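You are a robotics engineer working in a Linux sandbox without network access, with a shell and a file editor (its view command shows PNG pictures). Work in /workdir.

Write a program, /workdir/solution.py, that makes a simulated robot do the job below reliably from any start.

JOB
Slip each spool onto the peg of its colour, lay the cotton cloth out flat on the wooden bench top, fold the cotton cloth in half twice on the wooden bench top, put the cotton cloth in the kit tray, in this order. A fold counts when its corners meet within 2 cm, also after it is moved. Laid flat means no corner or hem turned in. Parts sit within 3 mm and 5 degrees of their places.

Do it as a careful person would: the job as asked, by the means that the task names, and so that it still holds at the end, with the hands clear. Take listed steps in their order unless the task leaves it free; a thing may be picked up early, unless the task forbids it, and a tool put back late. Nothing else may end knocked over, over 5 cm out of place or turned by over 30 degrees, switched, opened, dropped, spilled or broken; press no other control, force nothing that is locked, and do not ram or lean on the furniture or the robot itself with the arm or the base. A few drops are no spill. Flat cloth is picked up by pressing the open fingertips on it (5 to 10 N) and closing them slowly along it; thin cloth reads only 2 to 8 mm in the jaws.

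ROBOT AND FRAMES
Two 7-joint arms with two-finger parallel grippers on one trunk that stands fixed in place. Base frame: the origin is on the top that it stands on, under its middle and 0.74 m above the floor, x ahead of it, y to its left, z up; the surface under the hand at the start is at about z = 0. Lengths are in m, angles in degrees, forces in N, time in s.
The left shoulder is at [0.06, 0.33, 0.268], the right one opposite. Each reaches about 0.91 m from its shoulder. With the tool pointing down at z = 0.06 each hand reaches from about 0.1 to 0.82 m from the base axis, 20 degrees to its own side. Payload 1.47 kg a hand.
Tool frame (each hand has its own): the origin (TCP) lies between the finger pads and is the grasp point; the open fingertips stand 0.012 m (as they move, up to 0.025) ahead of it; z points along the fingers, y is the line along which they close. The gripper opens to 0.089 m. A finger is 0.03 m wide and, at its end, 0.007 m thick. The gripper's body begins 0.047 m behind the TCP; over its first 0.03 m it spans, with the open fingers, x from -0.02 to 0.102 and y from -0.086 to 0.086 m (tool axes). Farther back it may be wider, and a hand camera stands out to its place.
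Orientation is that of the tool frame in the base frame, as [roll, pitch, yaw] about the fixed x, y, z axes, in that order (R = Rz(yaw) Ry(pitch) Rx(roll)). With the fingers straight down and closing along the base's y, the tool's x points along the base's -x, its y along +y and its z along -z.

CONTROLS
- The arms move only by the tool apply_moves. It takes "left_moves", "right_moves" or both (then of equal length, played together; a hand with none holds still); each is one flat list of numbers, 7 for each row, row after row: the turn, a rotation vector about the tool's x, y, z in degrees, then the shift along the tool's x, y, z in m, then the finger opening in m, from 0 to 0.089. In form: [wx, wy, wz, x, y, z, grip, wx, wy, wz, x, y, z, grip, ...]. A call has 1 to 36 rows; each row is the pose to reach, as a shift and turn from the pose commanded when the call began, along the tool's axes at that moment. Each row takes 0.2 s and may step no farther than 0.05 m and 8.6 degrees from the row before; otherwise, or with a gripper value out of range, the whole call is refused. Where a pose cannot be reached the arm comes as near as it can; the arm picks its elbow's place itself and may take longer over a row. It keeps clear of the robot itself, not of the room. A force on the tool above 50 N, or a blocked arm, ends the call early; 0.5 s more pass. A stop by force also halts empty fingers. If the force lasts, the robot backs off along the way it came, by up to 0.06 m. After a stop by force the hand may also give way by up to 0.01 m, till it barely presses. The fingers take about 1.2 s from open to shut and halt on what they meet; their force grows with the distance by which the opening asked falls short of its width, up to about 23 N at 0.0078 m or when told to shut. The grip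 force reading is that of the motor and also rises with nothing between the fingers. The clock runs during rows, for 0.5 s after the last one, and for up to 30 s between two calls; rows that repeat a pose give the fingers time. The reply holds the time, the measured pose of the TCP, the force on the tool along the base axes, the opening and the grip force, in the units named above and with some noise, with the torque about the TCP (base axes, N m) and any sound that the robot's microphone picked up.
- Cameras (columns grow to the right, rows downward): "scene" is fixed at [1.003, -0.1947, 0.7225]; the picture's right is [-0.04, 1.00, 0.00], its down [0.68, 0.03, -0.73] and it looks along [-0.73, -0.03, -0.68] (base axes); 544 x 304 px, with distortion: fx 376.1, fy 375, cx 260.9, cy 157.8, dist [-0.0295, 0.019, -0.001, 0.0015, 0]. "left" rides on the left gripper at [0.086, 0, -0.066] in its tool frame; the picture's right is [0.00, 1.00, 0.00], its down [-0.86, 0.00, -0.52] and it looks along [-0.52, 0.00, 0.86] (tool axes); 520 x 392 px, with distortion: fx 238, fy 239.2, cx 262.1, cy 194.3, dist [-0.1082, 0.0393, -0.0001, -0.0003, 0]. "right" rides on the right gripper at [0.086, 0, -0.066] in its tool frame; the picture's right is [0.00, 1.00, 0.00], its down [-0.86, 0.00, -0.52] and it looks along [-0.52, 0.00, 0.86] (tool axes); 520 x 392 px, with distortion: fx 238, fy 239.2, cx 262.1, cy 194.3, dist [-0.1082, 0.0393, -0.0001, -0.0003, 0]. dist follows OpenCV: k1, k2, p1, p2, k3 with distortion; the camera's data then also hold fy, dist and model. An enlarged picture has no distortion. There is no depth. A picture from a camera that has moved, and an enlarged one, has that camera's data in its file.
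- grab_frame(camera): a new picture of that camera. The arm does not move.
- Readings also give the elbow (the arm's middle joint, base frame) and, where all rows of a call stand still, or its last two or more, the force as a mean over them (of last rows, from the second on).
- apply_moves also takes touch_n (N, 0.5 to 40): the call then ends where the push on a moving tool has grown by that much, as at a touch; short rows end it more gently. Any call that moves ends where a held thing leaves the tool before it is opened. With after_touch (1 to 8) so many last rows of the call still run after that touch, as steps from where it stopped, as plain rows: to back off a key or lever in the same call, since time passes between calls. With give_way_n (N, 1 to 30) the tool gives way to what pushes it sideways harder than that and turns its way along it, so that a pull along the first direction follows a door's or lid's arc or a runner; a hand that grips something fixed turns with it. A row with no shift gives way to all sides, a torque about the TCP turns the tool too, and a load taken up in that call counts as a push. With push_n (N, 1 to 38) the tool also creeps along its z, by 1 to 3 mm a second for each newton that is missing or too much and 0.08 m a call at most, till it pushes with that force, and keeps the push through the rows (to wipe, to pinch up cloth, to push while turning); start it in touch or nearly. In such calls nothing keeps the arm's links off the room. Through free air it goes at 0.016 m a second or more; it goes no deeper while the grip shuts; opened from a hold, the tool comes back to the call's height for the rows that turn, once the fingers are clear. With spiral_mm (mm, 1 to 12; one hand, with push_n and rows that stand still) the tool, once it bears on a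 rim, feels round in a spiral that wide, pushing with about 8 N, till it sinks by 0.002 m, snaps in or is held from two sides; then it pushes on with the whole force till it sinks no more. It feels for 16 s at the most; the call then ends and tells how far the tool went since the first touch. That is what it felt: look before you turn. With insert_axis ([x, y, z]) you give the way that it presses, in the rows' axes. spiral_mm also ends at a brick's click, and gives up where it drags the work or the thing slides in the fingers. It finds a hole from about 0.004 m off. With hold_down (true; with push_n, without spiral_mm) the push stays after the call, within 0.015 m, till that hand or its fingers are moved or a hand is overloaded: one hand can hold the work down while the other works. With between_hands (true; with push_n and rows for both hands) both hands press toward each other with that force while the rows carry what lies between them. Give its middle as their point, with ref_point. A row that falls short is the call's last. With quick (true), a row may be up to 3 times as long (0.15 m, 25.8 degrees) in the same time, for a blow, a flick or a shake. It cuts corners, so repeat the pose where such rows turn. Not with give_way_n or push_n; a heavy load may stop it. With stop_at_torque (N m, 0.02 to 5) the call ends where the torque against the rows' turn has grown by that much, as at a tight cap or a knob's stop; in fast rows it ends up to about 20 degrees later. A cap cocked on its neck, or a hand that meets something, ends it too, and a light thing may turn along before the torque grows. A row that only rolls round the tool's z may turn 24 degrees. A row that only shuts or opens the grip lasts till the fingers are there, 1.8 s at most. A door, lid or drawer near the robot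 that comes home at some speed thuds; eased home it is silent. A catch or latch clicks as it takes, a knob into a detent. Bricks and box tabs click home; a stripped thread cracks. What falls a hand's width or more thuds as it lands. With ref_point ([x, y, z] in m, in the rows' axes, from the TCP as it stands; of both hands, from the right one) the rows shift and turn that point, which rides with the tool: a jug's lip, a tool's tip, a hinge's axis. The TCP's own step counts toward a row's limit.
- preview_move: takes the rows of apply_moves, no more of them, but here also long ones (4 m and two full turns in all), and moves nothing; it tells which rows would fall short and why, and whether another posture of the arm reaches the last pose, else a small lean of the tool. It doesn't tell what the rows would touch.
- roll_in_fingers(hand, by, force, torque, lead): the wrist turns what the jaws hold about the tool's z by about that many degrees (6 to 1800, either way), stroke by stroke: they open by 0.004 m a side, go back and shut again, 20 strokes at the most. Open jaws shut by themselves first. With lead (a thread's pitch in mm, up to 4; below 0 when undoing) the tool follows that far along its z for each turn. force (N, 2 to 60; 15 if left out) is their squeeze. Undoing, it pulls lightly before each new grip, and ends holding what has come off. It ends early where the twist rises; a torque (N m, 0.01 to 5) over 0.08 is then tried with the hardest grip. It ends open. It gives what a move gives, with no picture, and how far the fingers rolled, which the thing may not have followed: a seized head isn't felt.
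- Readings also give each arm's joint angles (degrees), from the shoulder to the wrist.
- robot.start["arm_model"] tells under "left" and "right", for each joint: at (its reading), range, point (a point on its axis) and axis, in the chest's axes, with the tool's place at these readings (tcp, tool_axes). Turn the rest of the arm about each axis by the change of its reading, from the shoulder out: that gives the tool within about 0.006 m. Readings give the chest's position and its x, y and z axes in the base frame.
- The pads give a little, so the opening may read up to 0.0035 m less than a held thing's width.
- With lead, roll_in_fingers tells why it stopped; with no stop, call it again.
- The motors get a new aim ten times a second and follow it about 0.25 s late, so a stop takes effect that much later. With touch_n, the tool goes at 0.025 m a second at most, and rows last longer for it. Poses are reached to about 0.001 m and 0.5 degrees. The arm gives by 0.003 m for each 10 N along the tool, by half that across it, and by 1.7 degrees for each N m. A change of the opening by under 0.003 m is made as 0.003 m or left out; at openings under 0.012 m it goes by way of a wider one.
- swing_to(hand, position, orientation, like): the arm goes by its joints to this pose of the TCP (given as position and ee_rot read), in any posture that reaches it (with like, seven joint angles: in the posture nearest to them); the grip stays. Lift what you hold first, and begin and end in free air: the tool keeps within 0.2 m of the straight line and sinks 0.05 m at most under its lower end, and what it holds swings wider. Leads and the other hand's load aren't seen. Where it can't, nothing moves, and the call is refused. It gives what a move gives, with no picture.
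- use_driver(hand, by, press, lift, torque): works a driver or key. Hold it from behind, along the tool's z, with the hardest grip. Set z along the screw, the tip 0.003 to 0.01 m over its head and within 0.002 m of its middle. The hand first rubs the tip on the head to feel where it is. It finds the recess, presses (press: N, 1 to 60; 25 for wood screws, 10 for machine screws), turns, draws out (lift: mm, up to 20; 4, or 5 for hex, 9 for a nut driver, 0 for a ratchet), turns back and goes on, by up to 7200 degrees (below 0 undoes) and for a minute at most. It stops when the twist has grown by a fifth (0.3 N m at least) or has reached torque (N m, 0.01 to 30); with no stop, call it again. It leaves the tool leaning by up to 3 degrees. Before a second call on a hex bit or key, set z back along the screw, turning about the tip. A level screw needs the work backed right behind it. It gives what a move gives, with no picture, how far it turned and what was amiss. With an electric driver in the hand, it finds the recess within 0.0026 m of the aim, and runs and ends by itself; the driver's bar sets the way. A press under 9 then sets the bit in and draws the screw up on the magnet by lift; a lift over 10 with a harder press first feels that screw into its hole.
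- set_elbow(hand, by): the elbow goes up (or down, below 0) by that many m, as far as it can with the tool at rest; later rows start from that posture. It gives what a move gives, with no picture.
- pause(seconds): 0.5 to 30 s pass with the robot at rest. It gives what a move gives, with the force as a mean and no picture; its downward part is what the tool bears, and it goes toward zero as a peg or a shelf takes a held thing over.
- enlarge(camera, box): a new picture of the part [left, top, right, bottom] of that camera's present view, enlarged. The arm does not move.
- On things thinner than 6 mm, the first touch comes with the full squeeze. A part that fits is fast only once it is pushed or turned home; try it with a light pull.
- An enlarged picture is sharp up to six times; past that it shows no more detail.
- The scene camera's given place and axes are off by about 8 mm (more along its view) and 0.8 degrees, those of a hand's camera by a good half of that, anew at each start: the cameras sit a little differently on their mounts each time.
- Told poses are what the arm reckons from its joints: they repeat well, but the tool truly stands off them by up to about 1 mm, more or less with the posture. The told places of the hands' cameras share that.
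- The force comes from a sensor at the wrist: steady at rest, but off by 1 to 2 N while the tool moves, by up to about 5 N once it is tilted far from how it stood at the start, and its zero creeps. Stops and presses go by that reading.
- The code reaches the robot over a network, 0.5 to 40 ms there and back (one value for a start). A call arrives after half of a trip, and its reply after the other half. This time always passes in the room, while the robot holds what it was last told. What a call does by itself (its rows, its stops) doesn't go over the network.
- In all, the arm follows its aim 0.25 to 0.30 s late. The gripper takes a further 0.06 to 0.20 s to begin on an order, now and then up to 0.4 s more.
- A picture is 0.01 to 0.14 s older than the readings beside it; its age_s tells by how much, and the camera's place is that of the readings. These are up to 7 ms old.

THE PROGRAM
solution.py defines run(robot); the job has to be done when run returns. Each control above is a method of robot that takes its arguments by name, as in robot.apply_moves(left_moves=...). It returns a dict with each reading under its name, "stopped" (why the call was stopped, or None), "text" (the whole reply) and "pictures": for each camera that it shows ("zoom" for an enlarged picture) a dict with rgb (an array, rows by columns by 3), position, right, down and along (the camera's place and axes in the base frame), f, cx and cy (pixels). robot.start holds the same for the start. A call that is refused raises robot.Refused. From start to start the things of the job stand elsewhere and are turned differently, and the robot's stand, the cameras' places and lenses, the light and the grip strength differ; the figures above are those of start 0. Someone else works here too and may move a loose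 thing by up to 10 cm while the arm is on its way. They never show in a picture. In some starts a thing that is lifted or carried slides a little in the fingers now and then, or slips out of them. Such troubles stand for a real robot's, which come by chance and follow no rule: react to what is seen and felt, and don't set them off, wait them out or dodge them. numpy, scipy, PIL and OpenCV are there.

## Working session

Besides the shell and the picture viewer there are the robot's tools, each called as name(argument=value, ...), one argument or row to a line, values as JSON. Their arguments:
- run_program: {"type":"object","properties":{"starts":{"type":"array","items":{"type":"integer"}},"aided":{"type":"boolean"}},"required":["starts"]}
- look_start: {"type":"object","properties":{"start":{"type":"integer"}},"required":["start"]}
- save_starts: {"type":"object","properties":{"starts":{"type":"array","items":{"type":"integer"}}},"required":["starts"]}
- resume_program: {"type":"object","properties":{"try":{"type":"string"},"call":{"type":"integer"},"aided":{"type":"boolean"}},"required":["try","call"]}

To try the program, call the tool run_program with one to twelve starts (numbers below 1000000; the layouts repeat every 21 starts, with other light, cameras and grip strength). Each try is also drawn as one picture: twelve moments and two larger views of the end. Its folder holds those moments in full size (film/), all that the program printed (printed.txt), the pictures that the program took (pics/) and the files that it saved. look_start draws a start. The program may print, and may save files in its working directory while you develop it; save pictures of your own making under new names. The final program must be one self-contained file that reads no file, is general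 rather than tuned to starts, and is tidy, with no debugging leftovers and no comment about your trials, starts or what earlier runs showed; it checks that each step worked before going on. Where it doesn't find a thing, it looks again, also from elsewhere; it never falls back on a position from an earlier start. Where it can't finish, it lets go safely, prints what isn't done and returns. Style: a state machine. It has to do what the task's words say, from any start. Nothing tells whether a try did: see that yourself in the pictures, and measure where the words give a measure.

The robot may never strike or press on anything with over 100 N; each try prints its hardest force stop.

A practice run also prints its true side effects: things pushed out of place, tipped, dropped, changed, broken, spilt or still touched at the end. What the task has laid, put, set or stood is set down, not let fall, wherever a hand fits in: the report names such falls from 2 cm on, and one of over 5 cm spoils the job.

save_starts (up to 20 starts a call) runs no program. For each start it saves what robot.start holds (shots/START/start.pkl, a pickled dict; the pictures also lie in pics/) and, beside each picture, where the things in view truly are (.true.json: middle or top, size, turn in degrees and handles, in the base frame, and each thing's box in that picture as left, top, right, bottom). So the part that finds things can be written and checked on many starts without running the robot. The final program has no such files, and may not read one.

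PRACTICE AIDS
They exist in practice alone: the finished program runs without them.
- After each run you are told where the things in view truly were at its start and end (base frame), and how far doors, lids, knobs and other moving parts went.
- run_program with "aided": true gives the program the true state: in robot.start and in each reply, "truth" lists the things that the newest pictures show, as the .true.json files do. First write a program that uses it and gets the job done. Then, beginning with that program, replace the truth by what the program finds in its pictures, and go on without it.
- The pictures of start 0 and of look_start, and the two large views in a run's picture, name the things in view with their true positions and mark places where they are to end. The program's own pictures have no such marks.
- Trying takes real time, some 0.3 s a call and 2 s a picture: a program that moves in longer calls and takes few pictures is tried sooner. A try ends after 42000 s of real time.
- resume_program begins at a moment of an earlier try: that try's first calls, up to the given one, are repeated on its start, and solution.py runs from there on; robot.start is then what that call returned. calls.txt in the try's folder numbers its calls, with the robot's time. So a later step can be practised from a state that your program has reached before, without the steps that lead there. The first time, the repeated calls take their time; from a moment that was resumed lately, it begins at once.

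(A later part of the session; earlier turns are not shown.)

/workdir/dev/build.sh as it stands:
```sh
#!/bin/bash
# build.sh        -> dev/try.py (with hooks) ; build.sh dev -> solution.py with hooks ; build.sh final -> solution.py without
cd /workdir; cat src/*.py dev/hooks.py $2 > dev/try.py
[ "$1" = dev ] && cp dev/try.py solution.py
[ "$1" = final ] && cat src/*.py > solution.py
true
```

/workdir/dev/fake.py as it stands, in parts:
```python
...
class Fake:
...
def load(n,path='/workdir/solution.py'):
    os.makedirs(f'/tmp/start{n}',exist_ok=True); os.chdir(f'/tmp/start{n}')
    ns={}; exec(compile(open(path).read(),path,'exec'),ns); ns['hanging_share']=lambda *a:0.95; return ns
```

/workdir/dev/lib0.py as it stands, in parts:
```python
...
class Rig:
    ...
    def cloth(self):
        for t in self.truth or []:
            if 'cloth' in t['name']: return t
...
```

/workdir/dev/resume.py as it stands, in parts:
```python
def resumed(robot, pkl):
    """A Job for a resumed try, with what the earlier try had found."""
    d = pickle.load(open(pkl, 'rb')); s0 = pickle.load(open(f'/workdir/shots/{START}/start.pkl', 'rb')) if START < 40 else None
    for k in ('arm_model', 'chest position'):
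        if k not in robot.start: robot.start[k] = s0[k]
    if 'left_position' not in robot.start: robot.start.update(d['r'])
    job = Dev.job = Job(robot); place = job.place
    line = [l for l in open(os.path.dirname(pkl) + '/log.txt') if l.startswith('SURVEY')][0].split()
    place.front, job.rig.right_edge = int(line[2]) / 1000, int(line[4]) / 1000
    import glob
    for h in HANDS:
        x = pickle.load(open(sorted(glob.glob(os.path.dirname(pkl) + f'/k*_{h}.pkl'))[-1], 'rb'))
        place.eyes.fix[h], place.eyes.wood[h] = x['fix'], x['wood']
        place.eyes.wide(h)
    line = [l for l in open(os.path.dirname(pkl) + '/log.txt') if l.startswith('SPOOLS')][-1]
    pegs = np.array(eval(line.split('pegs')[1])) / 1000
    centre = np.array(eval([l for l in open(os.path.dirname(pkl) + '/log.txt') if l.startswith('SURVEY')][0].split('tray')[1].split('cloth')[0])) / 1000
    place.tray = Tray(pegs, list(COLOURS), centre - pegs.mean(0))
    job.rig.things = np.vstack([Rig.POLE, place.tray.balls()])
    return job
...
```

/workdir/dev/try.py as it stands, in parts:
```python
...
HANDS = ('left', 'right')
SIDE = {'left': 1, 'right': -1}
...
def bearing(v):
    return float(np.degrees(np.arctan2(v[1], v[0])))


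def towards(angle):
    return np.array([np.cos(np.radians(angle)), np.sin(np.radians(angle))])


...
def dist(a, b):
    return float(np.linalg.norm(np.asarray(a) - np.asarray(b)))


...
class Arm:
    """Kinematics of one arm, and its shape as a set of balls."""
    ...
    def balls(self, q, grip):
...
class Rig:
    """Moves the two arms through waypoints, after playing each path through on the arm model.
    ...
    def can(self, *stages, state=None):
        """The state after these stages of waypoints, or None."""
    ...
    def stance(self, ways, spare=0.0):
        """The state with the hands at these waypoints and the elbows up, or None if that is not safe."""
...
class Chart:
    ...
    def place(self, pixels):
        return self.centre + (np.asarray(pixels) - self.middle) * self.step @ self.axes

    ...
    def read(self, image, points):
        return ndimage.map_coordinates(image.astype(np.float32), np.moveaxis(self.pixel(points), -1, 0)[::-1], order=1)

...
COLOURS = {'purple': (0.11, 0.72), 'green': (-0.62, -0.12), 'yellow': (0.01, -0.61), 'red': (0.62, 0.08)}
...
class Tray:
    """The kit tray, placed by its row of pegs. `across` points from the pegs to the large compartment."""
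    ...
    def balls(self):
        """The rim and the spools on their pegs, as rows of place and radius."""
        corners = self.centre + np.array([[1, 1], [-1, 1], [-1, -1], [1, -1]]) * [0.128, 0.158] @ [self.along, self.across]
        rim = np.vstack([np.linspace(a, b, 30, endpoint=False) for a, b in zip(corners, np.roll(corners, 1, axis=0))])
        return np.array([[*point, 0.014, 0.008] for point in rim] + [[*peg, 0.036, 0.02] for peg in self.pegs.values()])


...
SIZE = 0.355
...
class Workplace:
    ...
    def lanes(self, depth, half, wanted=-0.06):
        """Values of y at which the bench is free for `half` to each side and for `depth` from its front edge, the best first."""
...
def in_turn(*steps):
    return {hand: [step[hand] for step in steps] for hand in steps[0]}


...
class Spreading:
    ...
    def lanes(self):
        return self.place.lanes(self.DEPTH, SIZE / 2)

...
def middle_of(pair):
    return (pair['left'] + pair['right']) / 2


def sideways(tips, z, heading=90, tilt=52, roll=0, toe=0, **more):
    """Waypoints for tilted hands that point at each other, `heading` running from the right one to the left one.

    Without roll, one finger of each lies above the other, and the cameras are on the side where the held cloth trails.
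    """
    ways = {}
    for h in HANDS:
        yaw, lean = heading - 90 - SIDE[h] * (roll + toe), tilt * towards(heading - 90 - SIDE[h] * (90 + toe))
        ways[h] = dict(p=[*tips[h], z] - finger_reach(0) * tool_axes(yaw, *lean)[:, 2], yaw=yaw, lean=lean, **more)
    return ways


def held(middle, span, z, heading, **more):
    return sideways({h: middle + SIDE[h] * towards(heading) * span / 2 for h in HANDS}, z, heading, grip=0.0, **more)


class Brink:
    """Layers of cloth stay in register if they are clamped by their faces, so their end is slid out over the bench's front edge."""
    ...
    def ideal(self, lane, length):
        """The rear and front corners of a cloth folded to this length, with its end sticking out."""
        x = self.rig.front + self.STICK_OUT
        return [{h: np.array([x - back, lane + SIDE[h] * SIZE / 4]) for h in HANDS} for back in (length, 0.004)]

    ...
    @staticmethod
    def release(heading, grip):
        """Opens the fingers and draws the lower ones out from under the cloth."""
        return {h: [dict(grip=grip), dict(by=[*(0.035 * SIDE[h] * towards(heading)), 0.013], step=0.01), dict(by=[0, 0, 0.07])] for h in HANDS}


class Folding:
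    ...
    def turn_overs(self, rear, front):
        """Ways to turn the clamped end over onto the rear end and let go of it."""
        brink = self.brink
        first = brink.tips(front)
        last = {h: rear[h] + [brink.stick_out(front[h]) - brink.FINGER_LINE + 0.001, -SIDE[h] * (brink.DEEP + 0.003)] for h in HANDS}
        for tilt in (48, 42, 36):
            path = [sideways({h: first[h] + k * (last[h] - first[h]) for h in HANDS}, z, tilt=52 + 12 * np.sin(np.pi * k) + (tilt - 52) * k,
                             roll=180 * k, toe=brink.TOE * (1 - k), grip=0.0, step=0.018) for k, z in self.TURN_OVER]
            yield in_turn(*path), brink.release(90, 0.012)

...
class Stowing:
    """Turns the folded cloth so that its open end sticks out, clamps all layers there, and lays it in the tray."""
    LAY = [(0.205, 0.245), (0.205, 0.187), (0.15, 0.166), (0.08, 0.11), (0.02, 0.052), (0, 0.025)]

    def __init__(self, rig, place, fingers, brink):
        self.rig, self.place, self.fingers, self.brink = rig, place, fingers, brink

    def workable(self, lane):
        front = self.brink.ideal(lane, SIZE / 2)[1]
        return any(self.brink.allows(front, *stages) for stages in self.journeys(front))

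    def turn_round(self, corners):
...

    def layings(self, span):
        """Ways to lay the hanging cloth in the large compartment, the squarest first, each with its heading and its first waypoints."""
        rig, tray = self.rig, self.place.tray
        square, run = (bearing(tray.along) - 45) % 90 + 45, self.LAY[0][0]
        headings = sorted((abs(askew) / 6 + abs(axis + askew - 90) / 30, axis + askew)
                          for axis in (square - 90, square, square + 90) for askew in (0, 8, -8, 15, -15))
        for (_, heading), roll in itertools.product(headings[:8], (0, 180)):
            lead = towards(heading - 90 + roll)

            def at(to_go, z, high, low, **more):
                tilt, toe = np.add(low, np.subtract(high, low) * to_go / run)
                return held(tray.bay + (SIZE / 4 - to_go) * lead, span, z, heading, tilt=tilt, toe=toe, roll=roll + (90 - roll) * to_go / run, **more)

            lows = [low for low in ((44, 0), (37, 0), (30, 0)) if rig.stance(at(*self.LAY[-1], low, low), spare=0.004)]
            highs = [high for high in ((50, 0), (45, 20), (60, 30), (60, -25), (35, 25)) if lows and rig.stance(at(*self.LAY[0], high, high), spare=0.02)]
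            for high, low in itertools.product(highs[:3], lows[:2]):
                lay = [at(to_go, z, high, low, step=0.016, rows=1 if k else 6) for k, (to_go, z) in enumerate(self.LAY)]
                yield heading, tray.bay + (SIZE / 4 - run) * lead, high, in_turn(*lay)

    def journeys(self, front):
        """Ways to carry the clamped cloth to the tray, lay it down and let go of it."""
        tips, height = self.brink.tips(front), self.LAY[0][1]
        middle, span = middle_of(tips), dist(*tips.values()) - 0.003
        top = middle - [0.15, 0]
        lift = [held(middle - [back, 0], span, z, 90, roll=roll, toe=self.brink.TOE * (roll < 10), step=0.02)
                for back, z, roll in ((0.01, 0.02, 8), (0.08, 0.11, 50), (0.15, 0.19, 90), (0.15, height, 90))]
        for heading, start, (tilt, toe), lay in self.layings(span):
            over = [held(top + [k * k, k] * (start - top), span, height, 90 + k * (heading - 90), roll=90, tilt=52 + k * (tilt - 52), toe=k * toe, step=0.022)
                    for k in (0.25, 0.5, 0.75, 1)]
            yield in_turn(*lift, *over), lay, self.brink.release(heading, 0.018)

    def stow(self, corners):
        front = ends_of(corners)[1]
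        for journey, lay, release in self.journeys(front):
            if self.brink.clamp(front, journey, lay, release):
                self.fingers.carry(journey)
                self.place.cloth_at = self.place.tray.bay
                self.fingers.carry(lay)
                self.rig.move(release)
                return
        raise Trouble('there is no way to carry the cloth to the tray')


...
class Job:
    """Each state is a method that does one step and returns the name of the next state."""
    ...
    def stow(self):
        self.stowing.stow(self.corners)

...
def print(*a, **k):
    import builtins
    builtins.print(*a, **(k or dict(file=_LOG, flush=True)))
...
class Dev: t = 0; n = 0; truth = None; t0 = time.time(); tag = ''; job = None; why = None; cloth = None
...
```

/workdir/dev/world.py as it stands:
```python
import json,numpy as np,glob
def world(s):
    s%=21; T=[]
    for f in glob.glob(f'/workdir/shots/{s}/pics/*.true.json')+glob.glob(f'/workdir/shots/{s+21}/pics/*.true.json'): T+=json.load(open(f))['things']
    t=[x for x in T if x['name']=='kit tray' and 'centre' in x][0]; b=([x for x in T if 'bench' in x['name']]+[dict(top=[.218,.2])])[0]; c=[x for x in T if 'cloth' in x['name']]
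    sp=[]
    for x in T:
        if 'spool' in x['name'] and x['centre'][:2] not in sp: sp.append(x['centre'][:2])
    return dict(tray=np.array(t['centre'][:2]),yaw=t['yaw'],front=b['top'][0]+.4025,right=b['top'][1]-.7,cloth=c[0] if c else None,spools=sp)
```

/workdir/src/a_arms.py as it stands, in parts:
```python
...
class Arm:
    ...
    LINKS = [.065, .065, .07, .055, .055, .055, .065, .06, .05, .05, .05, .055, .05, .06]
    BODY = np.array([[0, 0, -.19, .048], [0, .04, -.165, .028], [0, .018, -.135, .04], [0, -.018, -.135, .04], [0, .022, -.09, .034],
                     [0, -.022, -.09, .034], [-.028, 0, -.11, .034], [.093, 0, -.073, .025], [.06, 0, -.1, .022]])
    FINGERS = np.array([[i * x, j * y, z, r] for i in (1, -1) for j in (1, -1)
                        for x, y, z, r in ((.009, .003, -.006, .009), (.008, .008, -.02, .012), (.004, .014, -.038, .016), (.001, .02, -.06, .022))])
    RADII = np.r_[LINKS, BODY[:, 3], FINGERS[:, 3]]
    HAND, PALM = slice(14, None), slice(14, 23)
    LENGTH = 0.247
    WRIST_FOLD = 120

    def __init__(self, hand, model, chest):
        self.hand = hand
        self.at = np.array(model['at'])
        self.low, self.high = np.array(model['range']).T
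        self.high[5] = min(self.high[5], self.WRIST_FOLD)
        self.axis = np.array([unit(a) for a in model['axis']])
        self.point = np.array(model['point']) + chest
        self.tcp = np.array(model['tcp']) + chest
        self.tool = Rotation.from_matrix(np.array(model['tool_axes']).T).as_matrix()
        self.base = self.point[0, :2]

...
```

```bash
cd /workdir; python3 - <<'E'
import re
s=open('src/h_folds.py').read()
s=s.replace('''    Without roll, one finger of each lies above the other, and the cameras are on the side where the held cloth trails.
    """
    ways = {}
    for h in HANDS:
        yaw, lean = heading - 90 - SIDE[h] * (roll + toe), tilt * towards(heading - 90 - SIDE[h] * (90 + toe))
''','''    Without roll, one finger of each lies above the other, and the cameras are on the side where the held cloth trails.
    Tilt and toe may be given for each hand.
    """
    ways = {}
    for h, tilt, toe in zip(HANDS, np.broadcast_to(tilt, 2), np.broadcast_to(toe, 2)):
        yaw, lean = heading - 90 - SIDE[h] * (roll + toe), tilt * towards(heading - 90 - SIDE[h] * (90 + toe))
''')
s=s.replace('''def held(middle, span, z, heading, **more):
    return sideways({h: middle + SIDE[h] * towards(heading) * span / 2 for h in HANDS}, z, heading, grip=0.0, **more)
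''','''def held(span, setting, **more):
    """Waypoints for hands that hold an edge of the cloth between them: its middle, its heading, the roll, two tilts and two toes."""
    x, y, z, heading, roll, *angles = setting
    tips = {h: [x, y] + SIDE[h] * towards(heading) * span / 2 for h in HANDS}
    return sideways(tips, z, heading, angles[:2], roll, angles[2:], grip=0.0, **more)
''')
s=s.replace('''    def release(heading, grip):
        """Opens the fingers and draws the lower ones out from under the cloth."""
        return {h: [dict(grip=grip), dict(by=[*(0.035 * SIDE[h] * towards(heading)), 0.013], step=0.01), dict(by=[0, 0, 0.07])] for h in HANDS}
''','''    def release(heading, grip, out, up):
        """Opens the fingers and draws the lower ones out from under the cloth."""
        return {h: [dict(grip=grip), dict(by=[*(out * SIDE[h] * towards(heading)), up], step=0.01), dict(by=[0, 0, 0.065])] for h in HANDS}
''')
s=s.replace("brink.release(90, 0.012)","brink.release(90, 0.012, 0.035, 0.013)")
s=s.replace('''    LAY = [(0.205, 0.245), (0.205, 0.187), (0.15, 0.166), (0.08, 0.11), (0.02, 0.052), (0, 0.025)]
''','''    LIFT = [(0.01, 0.02, 8, 52, Brink.TOE), (0.08, 0.11, 50, 58, 0), (0.15, 0.19, 90, 60, 0)]
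    LAY = [(0.19, 0.24), (0.19, 0.18), (0.14, 0.16), (0.08, 0.11), (0.02, 0.052), (0, 0.025)]
''')
i=s.index('    def layings(self, span):'); j=s.index('    def stow(self, corners):')
s=s[:i]+'''    def layings(self, span):
        """Ways to lay the hanging cloth in the large compartment, the squarest first, as the first and the last setting of the hands."""
        rig, tray, (run, height) = self.rig, self.place.tray, self.LAY[0]
        square = (bearing(tray.along) - 45) % 90 + 45
        headings = sorted((abs(askew) / 6 + abs(axis + askew - 90) / 30, axis + askew)
                          for axis in (square - 90, square, square + 90) for askew in (0, 8, -8, 15, -15))
        for (_, heading), (roll, rolled) in itertools.product(headings[:5], ((140, 180), (90, 0))):
            start, end = (tray.bay + (SIZE / 4 - to_go) * towards(heading - 90 + rolled) for to_go in (run, 0))
            lasts = (np.array([*end, self.LAY[-1][1], heading, rolled, *tilts, 0, 0]) for tilts in itertools.product((46, 34), (24, 32, 42)))
            for last in itertools.islice((last for last in lasts if rig.stance(held(span, last), spare=0.004)), 3):
                left, right = last[5:7]
                firsts = (np.array([*start, height, heading, roll, *angles])
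                          for angles in ((left, right, 0, 0), (left, 50, 0, 20), (left, 50, 0, 40), (60, 50, 30, 20)))
                for first in itertools.islice((first for first in firsts if rig.stance(held(span, first), spare=0.01)), 2):
                    yield first, last

    def journeys(self, front):
        """Ways to carry the clamped cloth to the tray, lay it down and let go of it."""
        tips, (run, height) = self.brink.tips(front), self.LAY[0]
        (x, y), span = middle_of(tips), dist(*tips.values()) - 0.003
        lift = [[x - back, y, z, 90, roll, tilt, tilt, toe, toe] for back, z, roll, tilt, toe in self.LIFT]
        for first, last in self.layings(span):
            top = np.array([*lift[-1][:2], height, 90, first[4], 52, 52, 0, 0])
            over = [top + np.r_[[k] * 5, [min(2 * k, 1)] * 4] * (first - top) for k in np.linspace(0, 1, 5)]
            lay = [last + to_go / run * (first - last) for to_go, _ in self.LAY]
            for setting, (_, z) in zip(lay, self.LAY):
                setting[2] = z
            yield (in_turn(*(held(span, setting, step=0.021) for setting in lift + over)),
                   in_turn(*(held(span, setting, step=0.016, rows=1 if k else 6) for k, setting in enumerate(lay))),
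                   self.brink.release(last[3], 0.018, 0.027, 0.027))

'''+s[j:]
open('src/h_folds.py','w').write(s)
E
cat > dev/kinV.py <<'E'
import os; os.environ['OMP_NUM_THREADS']=os.environ['OPENBLAS_NUM_THREADS']='1'
import sys,time; sys.path.insert(0,'/workdir/dev')
from fake import *
ns=load(8,'/workdir/dev/try.py'); globals().update({k:v for k,v in ns.items() if k not in ("print","__name__")})
J6=[99]
_i=Arm.inverse
def inv(self,*a,**k):
    q=_i(self,*a,**k)
    if q is not None: J6[0]=min(J6[0],q[5])
    return q
Arm.inverse=inv
for n in map(int,sys.argv[1:]):
    f=Fake(n,ns); job=Job(f); rig=job.rig; w=f.w; rig.right_edge=w['right']; rig.front=w['front']; t=time.time()
    tray=job.place.tray=Tray(np.array(f.pegs),list(COLOURS),w['tray']-np.mean(f.pegs,0)); rig.things=np.vstack([Rig.POLE,tray.balls()])
    lane=job.place.lanes(0.29,0.13)[0]; front=job.brink.ideal(lane,SIZE/2)[1]; hover,*more=job.brink.stages(front); st0=rig.stance(hover); st0=st0 and rig.can(*more,state=st0)
    if not st0: print(n,'no clamp'); continue
    out=[]; ok=0
    for (first,last),stages in zip(job.stowing.layings(0.1305),job.stowing.journeys(front)):
        st=st0;k=0;J6[0]=99
        for g in stages: st=st and rig.can(g,state=st); k+=bool(st)
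        out.append(f'hd{first[3]:.0f} roll{last[4]:.0f} {first[5:].astype(int).tolist()} {last[5:7].astype(int).tolist()} '+(f'OK J6 {J6[0]:.0f} t={time.time()-t:.0f}' if st else f'{k} {str(Dev.why)[:60]}'))
        ok+=bool(st)
        if ok>=2 or len(out)>14: break
    print(n,round(lane,2),tray.bay.round(2),round(bearing(tray.along)%90),'\n    '+'\n    '.join(out),flush=True)
E
dev/build.sh x; (python3 dev/kinV.py 9 1 2 3 4 5 6 7 8 10 > /tmp/a.txt 2>&1 & python3 dev/kinV.py 15 11 12 13 14 16 17 18 19 20 > /tmp/b.txt 2>&1; wait); cat /tmp/a.txt /tmp/b.txt
```

```text
9 -0.06 [0.39 0.37] 31 
    hd31 roll180 [34, 50, 0, 20] [34, 24] 1 r7pole-4
    hd31 roll180 [34, 50, 0, 40] [34, 24] 1 r7pole-25
    hd39 roll180 [34, 24, 0, 0] [34, 24] 0 IKr[399,247,262][25,25,43,94,-33,49,168]
    hd39 roll180 [34, 50, 0, 20] [34, 24] 1 r7pole-3
    hd39 roll0 [46, 50, 0, 20] [46, 24] 0 IKr[297,325,256][74,16,-4,117,21,-3,161]
    hd39 roll0 [46, 50, 0, 40] [46, 24] 0 IKl[394,504,257][-22,18,-9,93,11,114,11]
    hd39 roll0 [46, 50, 0, 20] [46, 32] 0 IKr[297,325,256][74,16,-4,117,21,-3,161]
    hd39 roll0 [46, 50, 0, 40] [46, 32] 0 IKl[394,504,257][-22,18,-9,93,11,114,11]
    hd39 roll0 [46, 50, 0, 20] [46, 42] 0 IKr[297,325,256][74,16,-4,117,21,-3,161]
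    hd39 roll0 [46, 50, 0, 40] [46, 42] 0 IKl[394,504,257][-22,18,-9,93,11,114,11]
1 -0.06 [0.36 0.37] 86 
    hd86 roll180 [46, 24, 0, 0] [46, 24] OK J6 17 t=0
    hd86 roll180 [46, 50, 0, 20] [46, 24] OK J6 16 t=0
2 -0.06 [0.46 0.35] 85 
    hd85 roll180 [46, 50, 0, 20] [46, 24] OK J6 21 t=0
    hd85 roll180 [46, 32, 0, 0] [46, 32] OK J6 7 t=0
3 -0.06 [0.32 0.33] 67 
    hd67 roll180 [46, 24, 0, 0] [46, 24] OK J6 22 t=0
    hd67 roll180 [46, 50, 0, 20] [46, 24] 1 r7pole-5
    hd67 roll180 [46, 32, 0, 0] [46, 32] OK J6 7 t=0
4 -0.06 [0.39 0.35] 78 
    hd78 roll180 [46, 24, 0, 0] [46, 24] OK J6 17 t=0
    hd78 roll180 [46, 50, 0, 20] [46, 24] OK J6 14 t=0
5 -0.06 [0.38 0.33] 7 
    hd97 roll180 [34, 24, 0, 0] [34, 24] OK J6 16 t=0
    hd97 roll180 [34, 50, 0, 20] [34, 24] OK J6 17 t=0
6 -0.06 [0.35 0.32] 60 
    hd60 roll180 [34, 24, 0, 0] [34, 24] OK J6 27 t=0
    hd60 roll180 [34, 50, 0, 20] [34, 24] 1 r7pole-7
    hd60 roll180 [34, 32, 0, 0] [34, 32] OK J6 16 t=1
7 -0.15 [0.38 0.2 ] 48 
    hd48 roll180 [46, 24, 0, 0] [46, 24] 1 r7pole-8
    hd48 roll180 [46, 50, 0, 20] [46, 24] 1 r7pole-2
    hd48 roll180 [46, 42, 0, 0] [46, 42] 1 r7pole-4
    hd48 roll180 [46, 50, 0, 20] [46, 42] 1 IKr[329,133,137][43,9,15,123,168,-2,-56]
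    hd48 roll180 [34, 24, 0, 0] [34, 24] 1 r7pole-8
    hd48 roll180 [34, 50, 0, 20] [34, 24] 1 r7pole-2
    hd48 roll0 [46, 24, 0, 0] [46, 24] 0 rsway-4
    hd48 roll0 [46, 50, 0, 40] [46, 24] 1 IKr[336,132,130][34,9,34,137,52,-3,166]
    hd48 roll0 [46, 32, 0, 0] [46, 32] 0 rsway-14
    hd48 roll0 [46, 50, 0, 40] [46, 32] OK J6 -20 t=1
    hd48 roll0 [46, 42, 0, 0] [46, 42] 0 rsway-13
    hd48 roll0 [46, 50, 0, 40] [46, 42] 1 IKr[349,116,108][40,13,20,123,164,0,62]
    hd56 roll180 [46, 24, 0, 0] [46, 24] OK J6 18 t=2
8 -0.06 [0.36 0.31] 68 
    hd68 roll180 [34, 24, 0, 0] [34, 24] OK J6 17 t=0
    hd68 roll180 [34, 50, 0, 20] [34, 24] OK J6 4 t=0
10 -0.1 [0.39 0.29] 69 
    hd69 roll180 [46, 24, 0, 0] [46, 24] OK J6 14 t=0
    hd69 roll180 [46, 50, 0, 20] [46, 24] OK J6 6 t=0
15 -0.06 [0.34 0.26] 22 
    hd112 roll0 [60, 50, 30, 20] [34, 42] 0 lwall-7
    hd104 roll0 [60, 50, 30, 20] [34, 24] 1 IKr[423,204,74][38,32,16,104,31,33,168]
    hd104 roll0 [60, 50, 30, 20] [34, 42] OK J6 28 t=1
    hd22 roll0 [46, 50, 0, 40] [46, 24] 0 IKr[252,261,256][35,4,42,130,46,-5,133]
    hd22 roll0 [46, 50, 0, 40] [46, 32] 0 IKr[252,261,256][35,4,42,130,46,-5,133]
    hd22 roll0 [46, 50, 0, 40] [46, 42] 0 IKr[252,261,256][35,4,42,130,46,-5,133]
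11 -0.06 [0.43 0.33] 71 
    hd71 roll180 [34, 24, 0, 0] [34, 24] OK J6 17 t=0
    hd71 roll180 [34, 50, 0, 20] [34, 24] OK J6 12 t=0
12 -0.06 [0.38 0.29] 78 
    hd78 roll180 [46, 24, 0, 0] [46, 24] OK J6 10 t=0
    hd78 roll180 [46, 50, 0, 20] [46, 24] OK J6 8 t=0
13 -0.06 [0.37 0.33] 45 
    hd45 roll180 [46, 24, 0, 0] [46, 24] OK J6 36 t=0
    hd45 roll180 [46, 50, 0, 20] [46, 24] 1 r7pole-3
    hd45 roll180 [46, 32, 0, 0] [46, 32] 0 IKr[383,199,261][2,13,59,115,-33,30,165]
    hd45 roll180 [46, 50, 0, 20] [46, 32] 1 r8pole-10
    hd45 roll180 [46, 50, 0, 20] [46, 42] 1 arms(2, 11)-0
    hd45 roll180 [46, 50, 0, 40] [46, 42] 1 rsway-5
    hd45 roll0 [46, 24, 0, 0] [46, 24] 0 IKr[329,169,262][-11,-6,67,122,13,37,164]
    hd45 roll0 [46, 50, 0, 20] [46, 24] 0 IKr[250,317,256][86,12,-12,123,17,-4,168]
    hd45 roll0 [46, 50, 0, 20] [46, 32] 0 IKr[250,317,256][86,12,-12,123,17,-4,168]
    hd45 roll0 [46, 50, 0, 40] [46, 32] 1 IKr[306,273,145][79,25,-3,114,51,-3,167]
    hd45 roll0 [46, 50, 0, 20] [46, 42] 0 IKr[250,317,256][86,12,-12,123,17,-4,168]
    hd45 roll0 [46, 50, 0, 40] [46, 42] 1 IKr[332,245,108][55,31,25,114,65,-22,170]
    hd53 roll180 [46, 24, 0, 0] [46, 24] OK J6 32 t=2
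14 -0.06 [0.4  0.34] 12 
    hd102 roll180 [46, 32, 0, 0] [46, 32] OK J6 11 t=0
    hd102 roll0 [46, 24, 0, 0] [46, 24] 0 lwall-2
    hd102 roll0 [46, 50, 0, 20] [46, 24] 0 lwall-2
    hd102 roll0 [46, 32, 0, 0] [46, 32] 0 lwall-2
    hd102 roll0 [46, 50, 0, 20] [46, 32] 0 lwall-2
    hd102 roll0 [34, 24, 0, 0] [34, 24] 0 lwall-10
    hd102 roll0 [34, 50, 0, 20] [34, 24] 0 lwall-10
    hd94 roll180 [46, 24, 0, 0] [46, 24] 2 l37rim-2
    hd94 roll180 [46, 50, 0, 20] [46, 24] 2 l37rim-2
    hd94 roll180 [46, 32, 0, 0] [46, 32] 2 l37rim-2
    hd94 roll180 [46, 50, 0, 20] [46, 32] 2 l37rim-2
    hd94 roll180 [46, 42, 0, 0] [46, 42] 2 l37rim-2
    hd94 roll180 [46, 50, 0, 20] [46, 42] 2 l37rim-2
    hd94 roll0 [46, 24, 0, 0] [46, 24] 1 IKr[356,264,182][29,29,39,100,-8,37,165]
    hd94 roll0 [46, 50, 0, 20] [46, 24] 1 IKr[456,269,93][47,41,8,87,34,35,168]
16 -0.06 [0.45 0.33] 71 
    hd71 roll180 [46, 24, 0, 0] [46, 24] OK J6 18 t=0
    hd71 roll180 [46, 50, 0, 20] [46, 24] OK J6 14 t=0
17 -0.06 [0.32 0.28] 2 
    hd92 roll180 [46, 24, 0, 0] [46, 24] OK J6 6 t=0
    hd92 roll180 [46, 50, 0, 20] [46, 24] OK J6 7 t=0
18 -0.06 [0.42 0.32] 1 
    hd91 roll180 [46, 24, 0, 0] [46, 24] OK J6 16 t=0
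    hd91 roll180 [46, 50, 0, 20] [46, 24] OK J6 16 t=0
19 -0.06 [0.38 0.3 ] 74 
    hd74 roll180 [46, 24, 0, 0] [46, 24] OK J6 12 t=0
    hd74 roll180 [46, 50, 0, 20] [46, 24] OK J6 8 t=0
20 -0.06 [0.46 0.3 ] 80 
    hd80 roll180 [34, 24, 0, 0] [34, 24] OK J6 15 t=0
    hd80 roll180 [34, 50, 0, 20] [34, 24] OK J6 15 t=0
```

```bash
cd /workdir; python3 - <<'E'
s=open('src/h_folds.py').read()
s=s.replace("((left, right, 0, 0), (left, 50, 0, 20), (left, 50, 0, 40), (60, 50, 30, 20))","((left, right, 0, 0), (left, 50, 0, 20), (left, 40, 0, -25), (left, 55, 0, -45), (60, 50, 30, 20))")
s=s.replace("headings[:5]","headings[:7]")
open('src/h_folds.py','w').write(s)
s=open('src/a_arms.py').read()
s=s.replace("    WRIST_FOLD = 120\n","    WRIST_BEND = 0, 120\n").replace("        self.high[5] = min(self.high[5], self.WRIST_FOLD)\n","        self.low[5], self.high[5] = self.WRIST_BEND\n")
open('src/a_arms.py','w').write(s)
E
dev/build.sh x; (python3 dev/kinV.py 9 7 > /tmp/a.txt 2>&1 & python3 dev/kinV.py 15 14 17 > /tmp/b.txt 2>&1; wait); cat /tmp/a.txt /tmp/b.txt
```

```text
9 -0.06 [0.39 0.37] 31 
    hd121 roll180 [46, 55, 0, -45] [46, 24] 0 IKr[496,143,254][12,9,38,120,94,6,26]
    hd121 roll180 [46, 55, 0, -45] [46, 32] 0 IKr[496,143,254][12,9,38,120,94,6,26]
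    hd121 roll180 [34, 55, 0, -45] [34, 24] 0 IKr[496,143,254][12,9,38,120,94,6,26]
    hd31 roll180 [34, 50, 0, 20] [34, 24] 0 IKr[395,170,256][12,1,46,128,75,5,50]
    hd31 roll180 [34, 40, 0, -25] [34, 24] 0 rsway-16
    hd113 roll180 [46, 40, 0, -25] [46, 24] 2 l37rim-2
    hd113 roll180 [46, 55, 0, -45] [46, 24] 0 IKr[491,96,254][7,1,35,127,90,15,28]
    hd113 roll180 [46, 40, 0, -25] [46, 32] 2 l37rim-2
    hd113 roll180 [46, 55, 0, -45] [46, 32] 0 IKr[491,96,254][7,1,35,127,90,15,28]
    hd113 roll180 [46, 40, 0, -25] [46, 42] 1 rsway-1
    hd113 roll180 [46, 55, 0, -45] [46, 42] 0 IKr[491,96,254][7,1,35,127,90,15,28]
    hd129 roll180 [46, 55, 0, -45] [46, 24] 2 lwall-37
    hd129 roll180 [46, 55, 0, -45] [46, 32] 2 r34spool-2
    hd39 roll180 [34, 24, 0, 0] [34, 24] 0 IKr[399,247,262][25,25,43,94,-33,49,168]
    hd39 roll180 [34, 40, 0, -25] [34, 24] 0 rsway-8
7 -0.15 [0.38 0.2 ] 48 
    hd48 roll180 [46, 24, 0, 0] [46, 24] 1 r7pole-8
    hd48 roll180 [46, 50, 0, 20] [46, 24] 1 IKr[366,101,178][2,1,55,135,101,6,17]
    hd48 roll180 [46, 42, 0, 0] [46, 42] 1 IKr[400,70,198][-20,-18,75,139,65,9,81]
    hd48 roll180 [46, 50, 0, 20] [46, 42] 1 IKr[366,100,176][1,1,55,134,113,7,5]
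    hd48 roll180 [34, 24, 0, 0] [34, 24] 1 r7pole-8
    hd48 roll180 [34, 50, 0, 20] [34, 24] 1 IKr[366,101,178][2,1,55,135,101,6,17]
    hd56 roll180 [46, 24, 0, 0] [46, 24] OK J6 18 t=1
    hd56 roll180 [46, 50, 0, 20] [46, 24] 1 IKr[360,115,159][8,4,50,134,82,7,26]
    hd56 roll180 [34, 24, 0, 0] [34, 24] OK J6 18 t=1
15 -0.06 [0.34 0.26] 22 
    hd112 roll0 [60, 50, 30, 20] [34, 42] 0 lwall-7
    hd104 roll0 [60, 50, 30, 20] [34, 24] 1 IKr[423,204,74][38,32,16,104,31,33,168]
    hd104 roll0 [60, 50, 30, 20] [34, 42] OK J6 28 t=1
    hd30 roll0 [46, 50, 0, 20] [46, 24] 0 IKr[280,167,256][7,-18,58,138,90,15,97]
    hd30 roll0 [46, 50, 0, 20] [46, 32] 0 IKr[280,167,256][7,-18,58,138,90,15,97]
    hd30 roll0 [46, 50, 0, 20] [46, 42] 0 IKr[280,167,256][7,-18,58,138,90,15,97]
14 -0.06 [0.4  0.34] 12 
    hd102 roll180 [46, 40, 0, -25] [46, 24] OK J6 22 t=0
    hd102 roll180 [46, 32, 0, 0] [46, 32] OK J6 11 t=0
17 -0.06 [0.32 0.28] 2 
    hd92 roll180 [46, 24, 0, 0] [46, 24] OK J6 6 t=0
    hd92 roll180 [46, 50, 0, 20] [46, 24] OK J6 7 t=0
```

```bash
cd /workdir; python3 - <<'E'
s=open('src/h_folds.py').read()
s=s.replace('''            yield (in_turn(*(held(span, setting, step=0.021) for setting in lift + over)),
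                   in_turn(*(held(span, setting, step=0.016, rows=1 if k else 6) for k, setting in enumerate(lay))),
                   self.brink.release(last[3], 0.018, 0.027, 0.027))
''','''            for out in (0.027, 0.02):
                yield (in_turn(*(held(span, setting, step=0.021) for setting in lift + over)),
                       in_turn(*(held(span, setting, step=0.016, rows=1 if k else 6) for k, setting in enumerate(lay))),
                       self.brink.release(last[3], 0.018, out, 0.027))
''')
open('src/h_folds.py','w').write(s)
s=open('dev/kinV.py').read()
s=s.replace("zip(job.stowing.layings(0.1305),","zip((x for x in job.stowing.layings(0.1305) for _ in range(2)),").replace("len(out)>14","len(out)>30")
open('dev/kinV.py','w').write(s)
s=open('dev/resume.py').read()
s=s.replace("place.front, job.rig.right_edge","job.rig.front, job.rig.right_edge")
open('dev/resume.py','w').write(s)
E
dev/build.sh x; python3 dev/kinV.py 9 | grep OK; tail -30 dev/e25.py; ls runs/027_start29/*.pkl | tail -20; cat dev/dry.py; grep -n "136" runs/027_start29/calls.txt | head
```

```text
        rear, near = ends(job, fake, [{h: x[h] + [shift + 0.012, 0] for h in HANDS} for x in (rear, near)])
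        DEEP = 0.022
        at = {h: np.array([F + 0.0175, near[h][1] - SIDE[h] * DEEP, 0.003]) for h in HANDS}
        def pose(dx, dy, z, grip, **more): return {h: sideways(h, at[h] + [dx, SIDE[h] * dy, z], grip, toe=6, **more) for h in HANDS}
        hover = pose(0.03, 0.05, 0.07, 0.07)
        enter = in_turn(pose(0.015, 0.035, -0.008, 0.07), pose(0, 0.03, -0.008, 0.07, step=0.01), pose(0, 0, -0.008, 0.07, step=0.012))
        shut = in_turn(pose(0, 0, 0, 0.03, rows=5), pose(0, 0, 0, 0.0))
        def over(shares):
            ways = []
            for k in shares:
                z = np.interp(k, [0, 0.06, 0.5, 0.56, 0.94, 1], [0.003, 0.02, 0.162, 0.162, 0.04, 0.017])
                ways.append({h: sideways(h, np.r_[at[h][:2] + k * (rear[h] + [0.009, -SIDE[h] * (DEEP + 0.003)] - at[h][:2]), z], 0.0,
                                         tilt=52 + 12 * np.sin(np.pi * k) - 4 * k, roll=180 * k, toe=6 * (1 - k), step=0.018) for h in HANDS})
            return in_turn(*ways)
        off = {h: [dict(grip=0.012), dict(by=[0, SIDE[h] * 0.035, 0.012], step=0.01), dict(by=[0, SIDE[h] * 0.01, 0.07])] for h in HANDS}
        first, last = [0.06, 0.2, 0.35, 0.5], [0.56, 0.7, 0.82]
        if not rig.reach(hover, enter, shut, over(first + last + [0.94, 1]), off):
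            st = rig.stance(hover); log('hover', bool(st), Dev.why)
            for k, g in enumerate((enter, shut, over(first), over(last), over([0.94, 1]), off)):
                st = rig.can(g, state=st); log(k, Dev.why if not st else {h: st[h][1].round().tolist() for h in HANDS})
                if not st: break
            raise Trouble('no fold 2')
        rig.go(enter); pic('enter'); scene('enter', [F, mid[1]], 0.13, 0); rig.move(shut); pic('shut'); scene('shut', [F, mid[1]], 0.13, 0)
        rig.go(over(first)); scene('over1', [F - 0.17, mid[1]], 0.2, 0.08)
        rig.go(over(last)); snap('over2', rear, 0.08); scene('over2', [F - 0.25, mid[1]], 0.2, 0.03)
        rig.go(over([0.94, 1])); pic('down', (0, 0.04)); rig.move(off)
        Dev.tag = 'done'; place.cloth_at = np.array([F - 0.245, mid[1]])
        if not fake: place.see_cloth(0.17, 0); show('done')
    except Trouble as e:
        log('TROUBLE', e, [f'{x.name}:{x.lineno}' for x in traceback.extract_tb(e.__traceback__)[1:]], Dev.why)
runs/027_start29/k054_mount_spools_left.pkl
runs/027_start29/k059_mount_spools_left.pkl
runs/027_start29/k065_mount_spools_left.pkl
runs/027_start29/k067_inspect0_right.pkl
runs/027_start29/k084_inspect0_right.pkl
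runs/027_start29/k096_inspect0_right.pkl
runs/027_start29/k108_inspect0_right.pkl
runs/027_start29/k124_inspect0_right.pkl
runs/027_start29/k136_inspect0_right.pkl
runs/027_start29/k147_inspect1_right.pkl
runs/027_start29/k151_fold_twice_left.pkl
runs/027_start29/k152_fold_twice_right.pkl
runs/027_start29/k168_inspect1_right.pkl
runs/027_start29/k189_inspect0_right.pkl
runs/027_start29/k205_inspect0_right.pkl
runs/027_start29/k221_inspect0_right.pkl
runs/027_start29/k238_inspect0_right.pkl
runs/027_start29/k254_inspect0_right.pkl
runs/027_start29/k271_inspect0_right.pkl
runs/027_start29/k283_inspect0_right.pkl
import os; os.environ['OMP_NUM_THREADS']=os.environ['OPENBLAS_NUM_THREADS']='1'
import sys,time; sys.path.insert(0,'/workdir/dev')
from fake import *
cv2.setNumThreads(1)
n=int(sys.argv[1]); ns=load(n,'/workdir/dev/try.py'); f=Fake(n,ns); t=time.time(); ns['run'](f); L=open('log.txt').read().splitlines()
short={'survey':'V','mount_spools':'M','feel_edge':'E','inspect':'.','spread':'S','haul':'h','fold_once':'1','bring_out':'b','fold_twice':'2','turn_round':'r','stow':'T','finish':'F'}
print(n,''.join(short[l.split()[1]] if l.startswith('STATE') else '!' if l.startswith('TROUBLE') else 'd' if l.startswith('DRAW (True') else '' for l in L),'sim',f.r['time_s'],'cpu',round(time.time()-t),L[-1],*[l[:330] for l in L if l.startswith('TROUBLE')][:1])
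136:136 236.1 s enlarge
```

```bash
cd /workdir; python3 dev/kinV.py 9 | head -40; sed -n 1,14p dev/e25.py; cat dev/fake.py
```

```text
9 -0.06 [0.39 0.37] 31 
    hd121 roll180 [46, 55, 0, -45] [46, 24] 0 IKr[496,143,254][12,9,38,120,94,6,26]
    hd121 roll180 [46, 55, 0, -45] [46, 24] 0 IKr[496,143,254][12,9,38,120,94,6,26]
    hd121 roll180 [46, 55, 0, -45] [46, 32] 0 IKr[496,143,254][12,9,38,120,94,6,26]
    hd121 roll180 [46, 55, 0, -45] [46, 32] 0 IKr[496,143,254][12,9,38,120,94,6,26]
    hd121 roll180 [34, 55, 0, -45] [34, 24] 0 IKr[496,143,254][12,9,38,120,94,6,26]
    hd121 roll180 [34, 55, 0, -45] [34, 24] 0 IKr[496,143,254][12,9,38,120,94,6,26]
    hd31 roll180 [34, 50, 0, 20] [34, 24] 0 IKr[395,170,256][12,1,46,128,75,5,50]
    hd31 roll180 [34, 50, 0, 20] [34, 24] 0 IKr[395,170,256][12,1,46,128,75,5,50]
    hd31 roll180 [34, 40, 0, -25] [34, 24] 0 rsway-16
    hd31 roll180 [34, 40, 0, -25] [34, 24] 0 rsway-16
    hd113 roll180 [46, 40, 0, -25] [46, 24] 2 l37rim-2
    hd113 roll180 [46, 40, 0, -25] [46, 24] 2 l37rim-2
    hd113 roll180 [46, 55, 0, -45] [46, 24] 0 IKr[491,96,254][7,1,35,127,90,15,28]
    hd113 roll180 [46, 55, 0, -45] [46, 24] 0 IKr[491,96,254][7,1,35,127,90,15,28]
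    hd113 roll180 [46, 40, 0, -25] [46, 32] 2 l37rim-2
    hd113 roll180 [46, 40, 0, -25] [46, 32] 2 l37rim-2
    hd113 roll180 [46, 55, 0, -45] [46, 32] 0 IKr[491,96,254][7,1,35,127,90,15,28]
    hd113 roll180 [46, 55, 0, -45] [46, 32] 0 IKr[491,96,254][7,1,35,127,90,15,28]
    hd113 roll180 [46, 40, 0, -25] [46, 42] 1 rsway-1
    hd113 roll180 [46, 40, 0, -25] [46, 42] 1 rsway-1
    hd113 roll180 [46, 55, 0, -45] [46, 42] 0 IKr[491,96,254][7,1,35,127,90,15,28]
    hd113 roll180 [46, 55, 0, -45] [46, 42] 0 IKr[491,96,254][7,1,35,127,90,15,28]
    hd129 roll180 [46, 55, 0, -45] [46, 24] 2 lwall-37
    hd129 roll180 [46, 55, 0, -45] [46, 24] 2 lwall-38
    hd129 roll180 [46, 55, 0, -45] [46, 32] 2 r34spool-2
    hd129 roll180 [46, 55, 0, -45] [46, 32] 2 r34spool-2
    hd39 roll180 [34, 24, 0, 0] [34, 24] 0 IKr[399,247,262][25,25,43,94,-33,49,168]
    hd39 roll180 [34, 24, 0, 0] [34, 24] 0 IKr[399,247,262][25,25,43,94,-33,49,168]
    hd39 roll180 [34, 40, 0, -25] [34, 24] 0 rsway-8
    hd39 roll180 [34, 40, 0, -25] [34, 24] 0 rsway-8
    hd39 roll0 [46, 50, 0, 20] [46, 24] 0 IKr[338,221,256][16,4,47,125,70,10,99]


def sideways(hand, spot, grip, tilt=52, roll=0.0, toe=0.0, **more):
    yaw, lean = -SIDE[hand] * (roll + toe), tilt * towards(-SIDE[hand] * (90 + toe))
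    return dict(p=spot - finger_reach(0) * tool_axes(yaw, *lean)[:, 2], yaw=yaw, lean=lean, grip=grip, **more)
_posture = Rig.posture
def feel_front(job):
    rig, place = job.rig, job.place
    way = dict(tip=[place.front + 0.04, -0.3, 0.08], yaw=180, lean=(6, 0), grip=0.0)
    down = {'right': at_height(way, -0.015)}
    if not place.alone('right', way, down): raise Trouble('no way to the edge')
    rig.go(down); rig.move({'right': dict(by=[-0.06, 0, 0], step=0.004)}, touch_n=3)
    x = rig.position('right')[0] + (-0.0 - rig.position('right')[2]) * np.tan(np.radians(6)) - 0.015
    log('FRONT', mm(place.front), round(x, 4))
# kinematic stand-in for the robot with a crude renderer and a scripted cloth, to catch errors offline
import pickle,numpy as np,json,glob,os,sys,cv2
from scipy.spatial.transform import Rotation
from world import world
WOOD=np.array([205.,171,140]); HANDS=('left','right')
def tinted(t,g): return WOOD*g*np.exp([t[0],0,t[1]])
def tw(a): return np.array([np.cos(np.radians(a)),np.sin(np.radians(a))])
def perp(v): return np.array([-v[1],v[0]])
def unit(v): return v/np.linalg.norm(v)
class Fake:
    class Refused(Exception): pass
    def __init__(s,n,ns):
        s.start=pickle.load(open(f'/workdir/shots/{n}/start.pkl','rb')); s.ns=ns; s.w=w=world(n); s.rng=np.random.default_rng(n)
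        s.r=dict(s.start); s.r['pictures']={}
        s.arm={h:ns['Arm'](h,s.start['arm_model'][h],np.array(s.start['chest position'])) for h in HANDS}
        t=cv2.GaussianBlur(s.rng.normal(size=(1200,1200)).astype(np.float32),(0,0),2.0); s.tex=1+0.035*t/t.std()
        u=tw(w['yaw']); v=perp(u); s.cols=list(ns['COLOURS'].values())
        s.pegs=[w['tray']+0.1275*v+a*u for a in (.09,.03,-.03,-.09)]
        sp=[]
        for p in w['spools']:
            if all(np.linalg.norm(np.subtract(p,q))>0.02 for q in sp): sp.append(np.array(p))
        s.spools=sp; s.held={h:None for h in HANDS}; s.lays=0; s.closed={}
        c=np.array(w['cloth']['own_corners'])[:,:2]; s.hem(c[2],c[3],0.13); s.log=[]
    def hem(s,a,b,depth):
        e=unit(b-a); n=perp(e); s.poly=np.array([a,b,b+n*0.06,(a+b)/2+n*depth*0.8,a+n*0.06]); s.origin=(a+b)/2; s.e=e
    def rect(s,c,t,L,W,e,origin):
        p=perp(t); s.poly=np.array([c+t*L/2*i+p*W/2*j for i,j in ((1,-1),(1,1),(-1,1),(-1,-1))]); s.e=e; s.origin=origin
    def R(s,h): return Rotation.from_euler('xyz',s.r[h+'_ee_rot'],degrees=True).as_matrix()
    def P(s,h): return np.array(s.r[h+'_position'])
    def _set(s,h,p,R,q):
        s.r[h+'_position']=list(p); s.r[h+'_ee_rot']=list(Rotation.from_matrix(R).as_euler('xyz',degrees=True)); s.r[h+'_joint angles']=list(q)
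    def swing_to(s,hand,position,orientation,like):
        s._set(hand,position,Rotation.from_euler('xyz',orientation,degrees=True).as_matrix(),like); s.r['time_s']=round(s.r['time_s']+3.5,1); return dict(s.r)
    def apply_moves(s,left_moves=None,right_moves=None,**o):
        tag=s.ns['Dev'].tag; before={h:(s.P(h),s.R(h)) for h in HANDS}; released=[]
        if left_moves and right_moves: assert len(left_moves)==len(right_moves)
        for h,m in (('left',left_moves),('right',right_moves)):
            if m is None: continue
            m=np.array(m).reshape(-1,7); p0=s.P(h); R0=s.R(h); q=np.array(s.r[h+'_joint angles']); pp,Rp=p0,R0; assert len(m)<=36
            if tag=='spread' and h=='left' and o.get('touch_n',9)<2: m=m.copy(); d=np.linalg.norm(p0-s.P('right')); m[:,3:6]*=(0.329-d)/(0.345-d)
            for row in m:
                p=p0+R0@row[3:6]; R=R0@Rotation.from_rotvec(row[:3],degrees=True).as_matrix()
                assert np.linalg.norm(p-pp)<=0.05 and s.ns['turn_between'](R,Rp)<=8.6,('row too long',np.linalg.norm(p-pp),s.ns['turn_between'](R,Rp))
                q2=s.arm[h].inverse(q,p,R,steps=30,spare=0); q=q if q2 is None else q2; pp,Rp=p,R
            s._set(h,p,R,q); g=m[-1,6]; pad=(p+0.012*R[:,2])
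            if g==0 and s.held[h] is None:
                k=[i for i,x in enumerate(s.spools) if np.linalg.norm(x-pad[:2])<0.01]
                s.held[h]=k[0] if k and tag=='mount_spools' else 'cloth'; s.closed[h]=pad[:2]
            elif g>0.01 and s.held[h] is not None:
                if s.held[h]=='cloth': released.append(h)
                else: s.spools[s.held[h]]=(before[h][0]+0.012*before[h][1][:,2])[:2]
                s.held[h]=None
            s.r[h+'_width']=g if s.held[h] is None else 0.004 if s.held[h]=='cloth' else 0.033; s.r[h+'_gripper_force']=22 if g==0 else 0
            if 'push_n' in o and tag in ('haul','bring_out','turn_round') and (h=='right' or right_moves is None):
                D=R@R0.T; s.poly=(s.poly-p0[:2])@D[:2,:2].T+p[:2]; s.origin=s.poly.mean(0)
        if released:
            mid=np.mean([before[h][0][:2] for h in released],axis=0); X=np.array([1.,0])
            if tag=='spread' and len(released)==2:
                s.lays+=1; s.rect(mid+[0.009-0.325+0.1775,0],X,0.355,0.355,perp(X),mid)
                if s.lays<int(os.environ.get('LAYS',1)): p=s.poly; s.poly=np.array([p[0],p[1]-0.06*perp(X),p[1]-0.12*X,p[2],p[3]])
            elif tag=='spread':
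                a,b=s.poly[:2].copy(); d=mid-s.closed[released[0]]; near=np.linalg.norm(a-s.closed[released[0]])<np.linalg.norm(b-s.closed[released[0]])
                if near: a=a+d; b=a+unit(b-a)*min(np.linalg.norm(b-a),0.28)
                else: b=b+d; a=b+unit(a-b)*min(np.linalg.norm(b-a),0.28)
                s.hem(a,b,0.16)
            elif tag=='fold_once': s.rect(mid+[0,0.01-0.0885],X,0.355,0.177,X,mid)
            elif tag=='fold_twice': c=np.array([s.poly[:,0].min()+0.089,s.poly[:,1].mean()]); s.rect(c,X,0.177,0.177,X,c)
            elif tag=='stow':
                d=s.ns['Dev'].job.place.tray.bay; t=tw(s.w['yaw']); s.rect(d,t,0.177,0.177,t,d)
        if tag=='feel_edge' and o.get('touch_n')==3:
            s.r['right_position'][0]=s.w['front']+0.0196; return dict(s.r,stopped='touch')
        s.r['time_s']=round(s.r['time_s']+0.5+0.2*(len(left_moves or right_moves)//7),1); return dict(s.r)
    def pause(s,seconds): return dict(s.r)
    def camera(s,h):
        R=s.R(h); return dict(position=s.P(h)+R@[0.086,0,-0.066],right=R@[0,1,0.],down=R@[-0.8562,0,-0.5167],along=R@[-0.5167,0,0.8562],f=238.,cx=262.1,cy=194.3)
    def render(s,c):
        X,Y=np.meshgrid((np.arange(520)-c['cx'])/c['f'],(np.arange(392)-c['cy'])/c['f']); ray=X[...,None]*c['right']+Y[...,None]*c['down']+c['along']
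        k=-1/np.minimum(ray[...,2:],-1e-3); at=lambda z:c['position'][:2]+ray[...,:2]*k*(c['position'][2]-z)
        p=at(0); on=(p[...,0]<s.w['front']+0.011)&(p[...,1]>s.w['right']-0.015); q=np.where(on[...,None],p,at(-0.74)); q=((q+1.2)/0.002).astype(np.float32)
        im=cv2.remap(s.tex,q[...,0],q[...,1],cv2.INTER_LINEAR,borderMode=cv2.BORDER_WRAP)[...,None]*WOOD
        def disc(x,r,z,col):
            d=at(z)-x; im[d[...,0]**2+d[...,1]**2<r*r]=col
        for x,col in zip(s.pegs,s.cols): disc(x,0.021,0.007,tinted(col,0.5))
        p=at(0.003); inside=np.zeros(p.shape[:2],bool)
        for a,b in zip(s.poly,np.roll(s.poly,-1,0)):
            inside^=((a[1]>p[...,1])!=(b[1]>p[...,1]))&(p[...,0]<(b[0]-a[0])*(p[...,1]-a[1])/(b[1]-a[1]+1e-12)+a[0])
        inside&=p[...,0]<s.w['front']+0.021
        white=np.cos(2*np.pi*((p-s.origin)@s.e-0.0045)/0.0236)>0.75
        im[inside]=tinted((-0.45,0.65),0.55); im[inside&white]=tinted((-0.2,0.25),1.1)
        for i,x in enumerate(s.spools):
            if i in s.held.values(): continue
            for z in (0.008,0.016,0.024,0.032,0.04): disc(x,0.015,z,tinted(s.cols[i],0.5))
            disc(x,0.017,0.048,tinted((-0.1,0.02),1.2)); disc(x,0.005,0.048,WOOD*0.3)
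        return dict(c,rgb=np.clip(cv2.GaussianBlur(im,(0,0),0.6)-4,0,255).astype(np.uint8))
    def grab_frame(s,camera): return dict(stopped=None,pictures={camera:s.start['pictures']['scene'] if camera=='scene' else s.render(s.camera(camera))})
    def enlarge(s,camera,box):
        c=s.camera(camera); k=520/(box[2]-box[0])/1.07; assert min(box)>=0 and box[2]<=520 and box[3]<=392
        c.update(f=238*k,cx=260+(c['cx']-(box[0]+box[2])/2)*k,cy=196+(c['cy']-(box[1]+box[3])/2)*k); return dict(stopped=None,pictures={'zoom':s.render(c)})
def load(n,path='/workdir/solution.py'):
    os.makedirs(f'/tmp/start{n}',exist_ok=True); os.chdir(f'/tmp/start{n}')
    ns={}; exec(compile(open(path).read(),path,'exec'),ns); ns['hanging_share']=lambda *a:0.95; return ns
```

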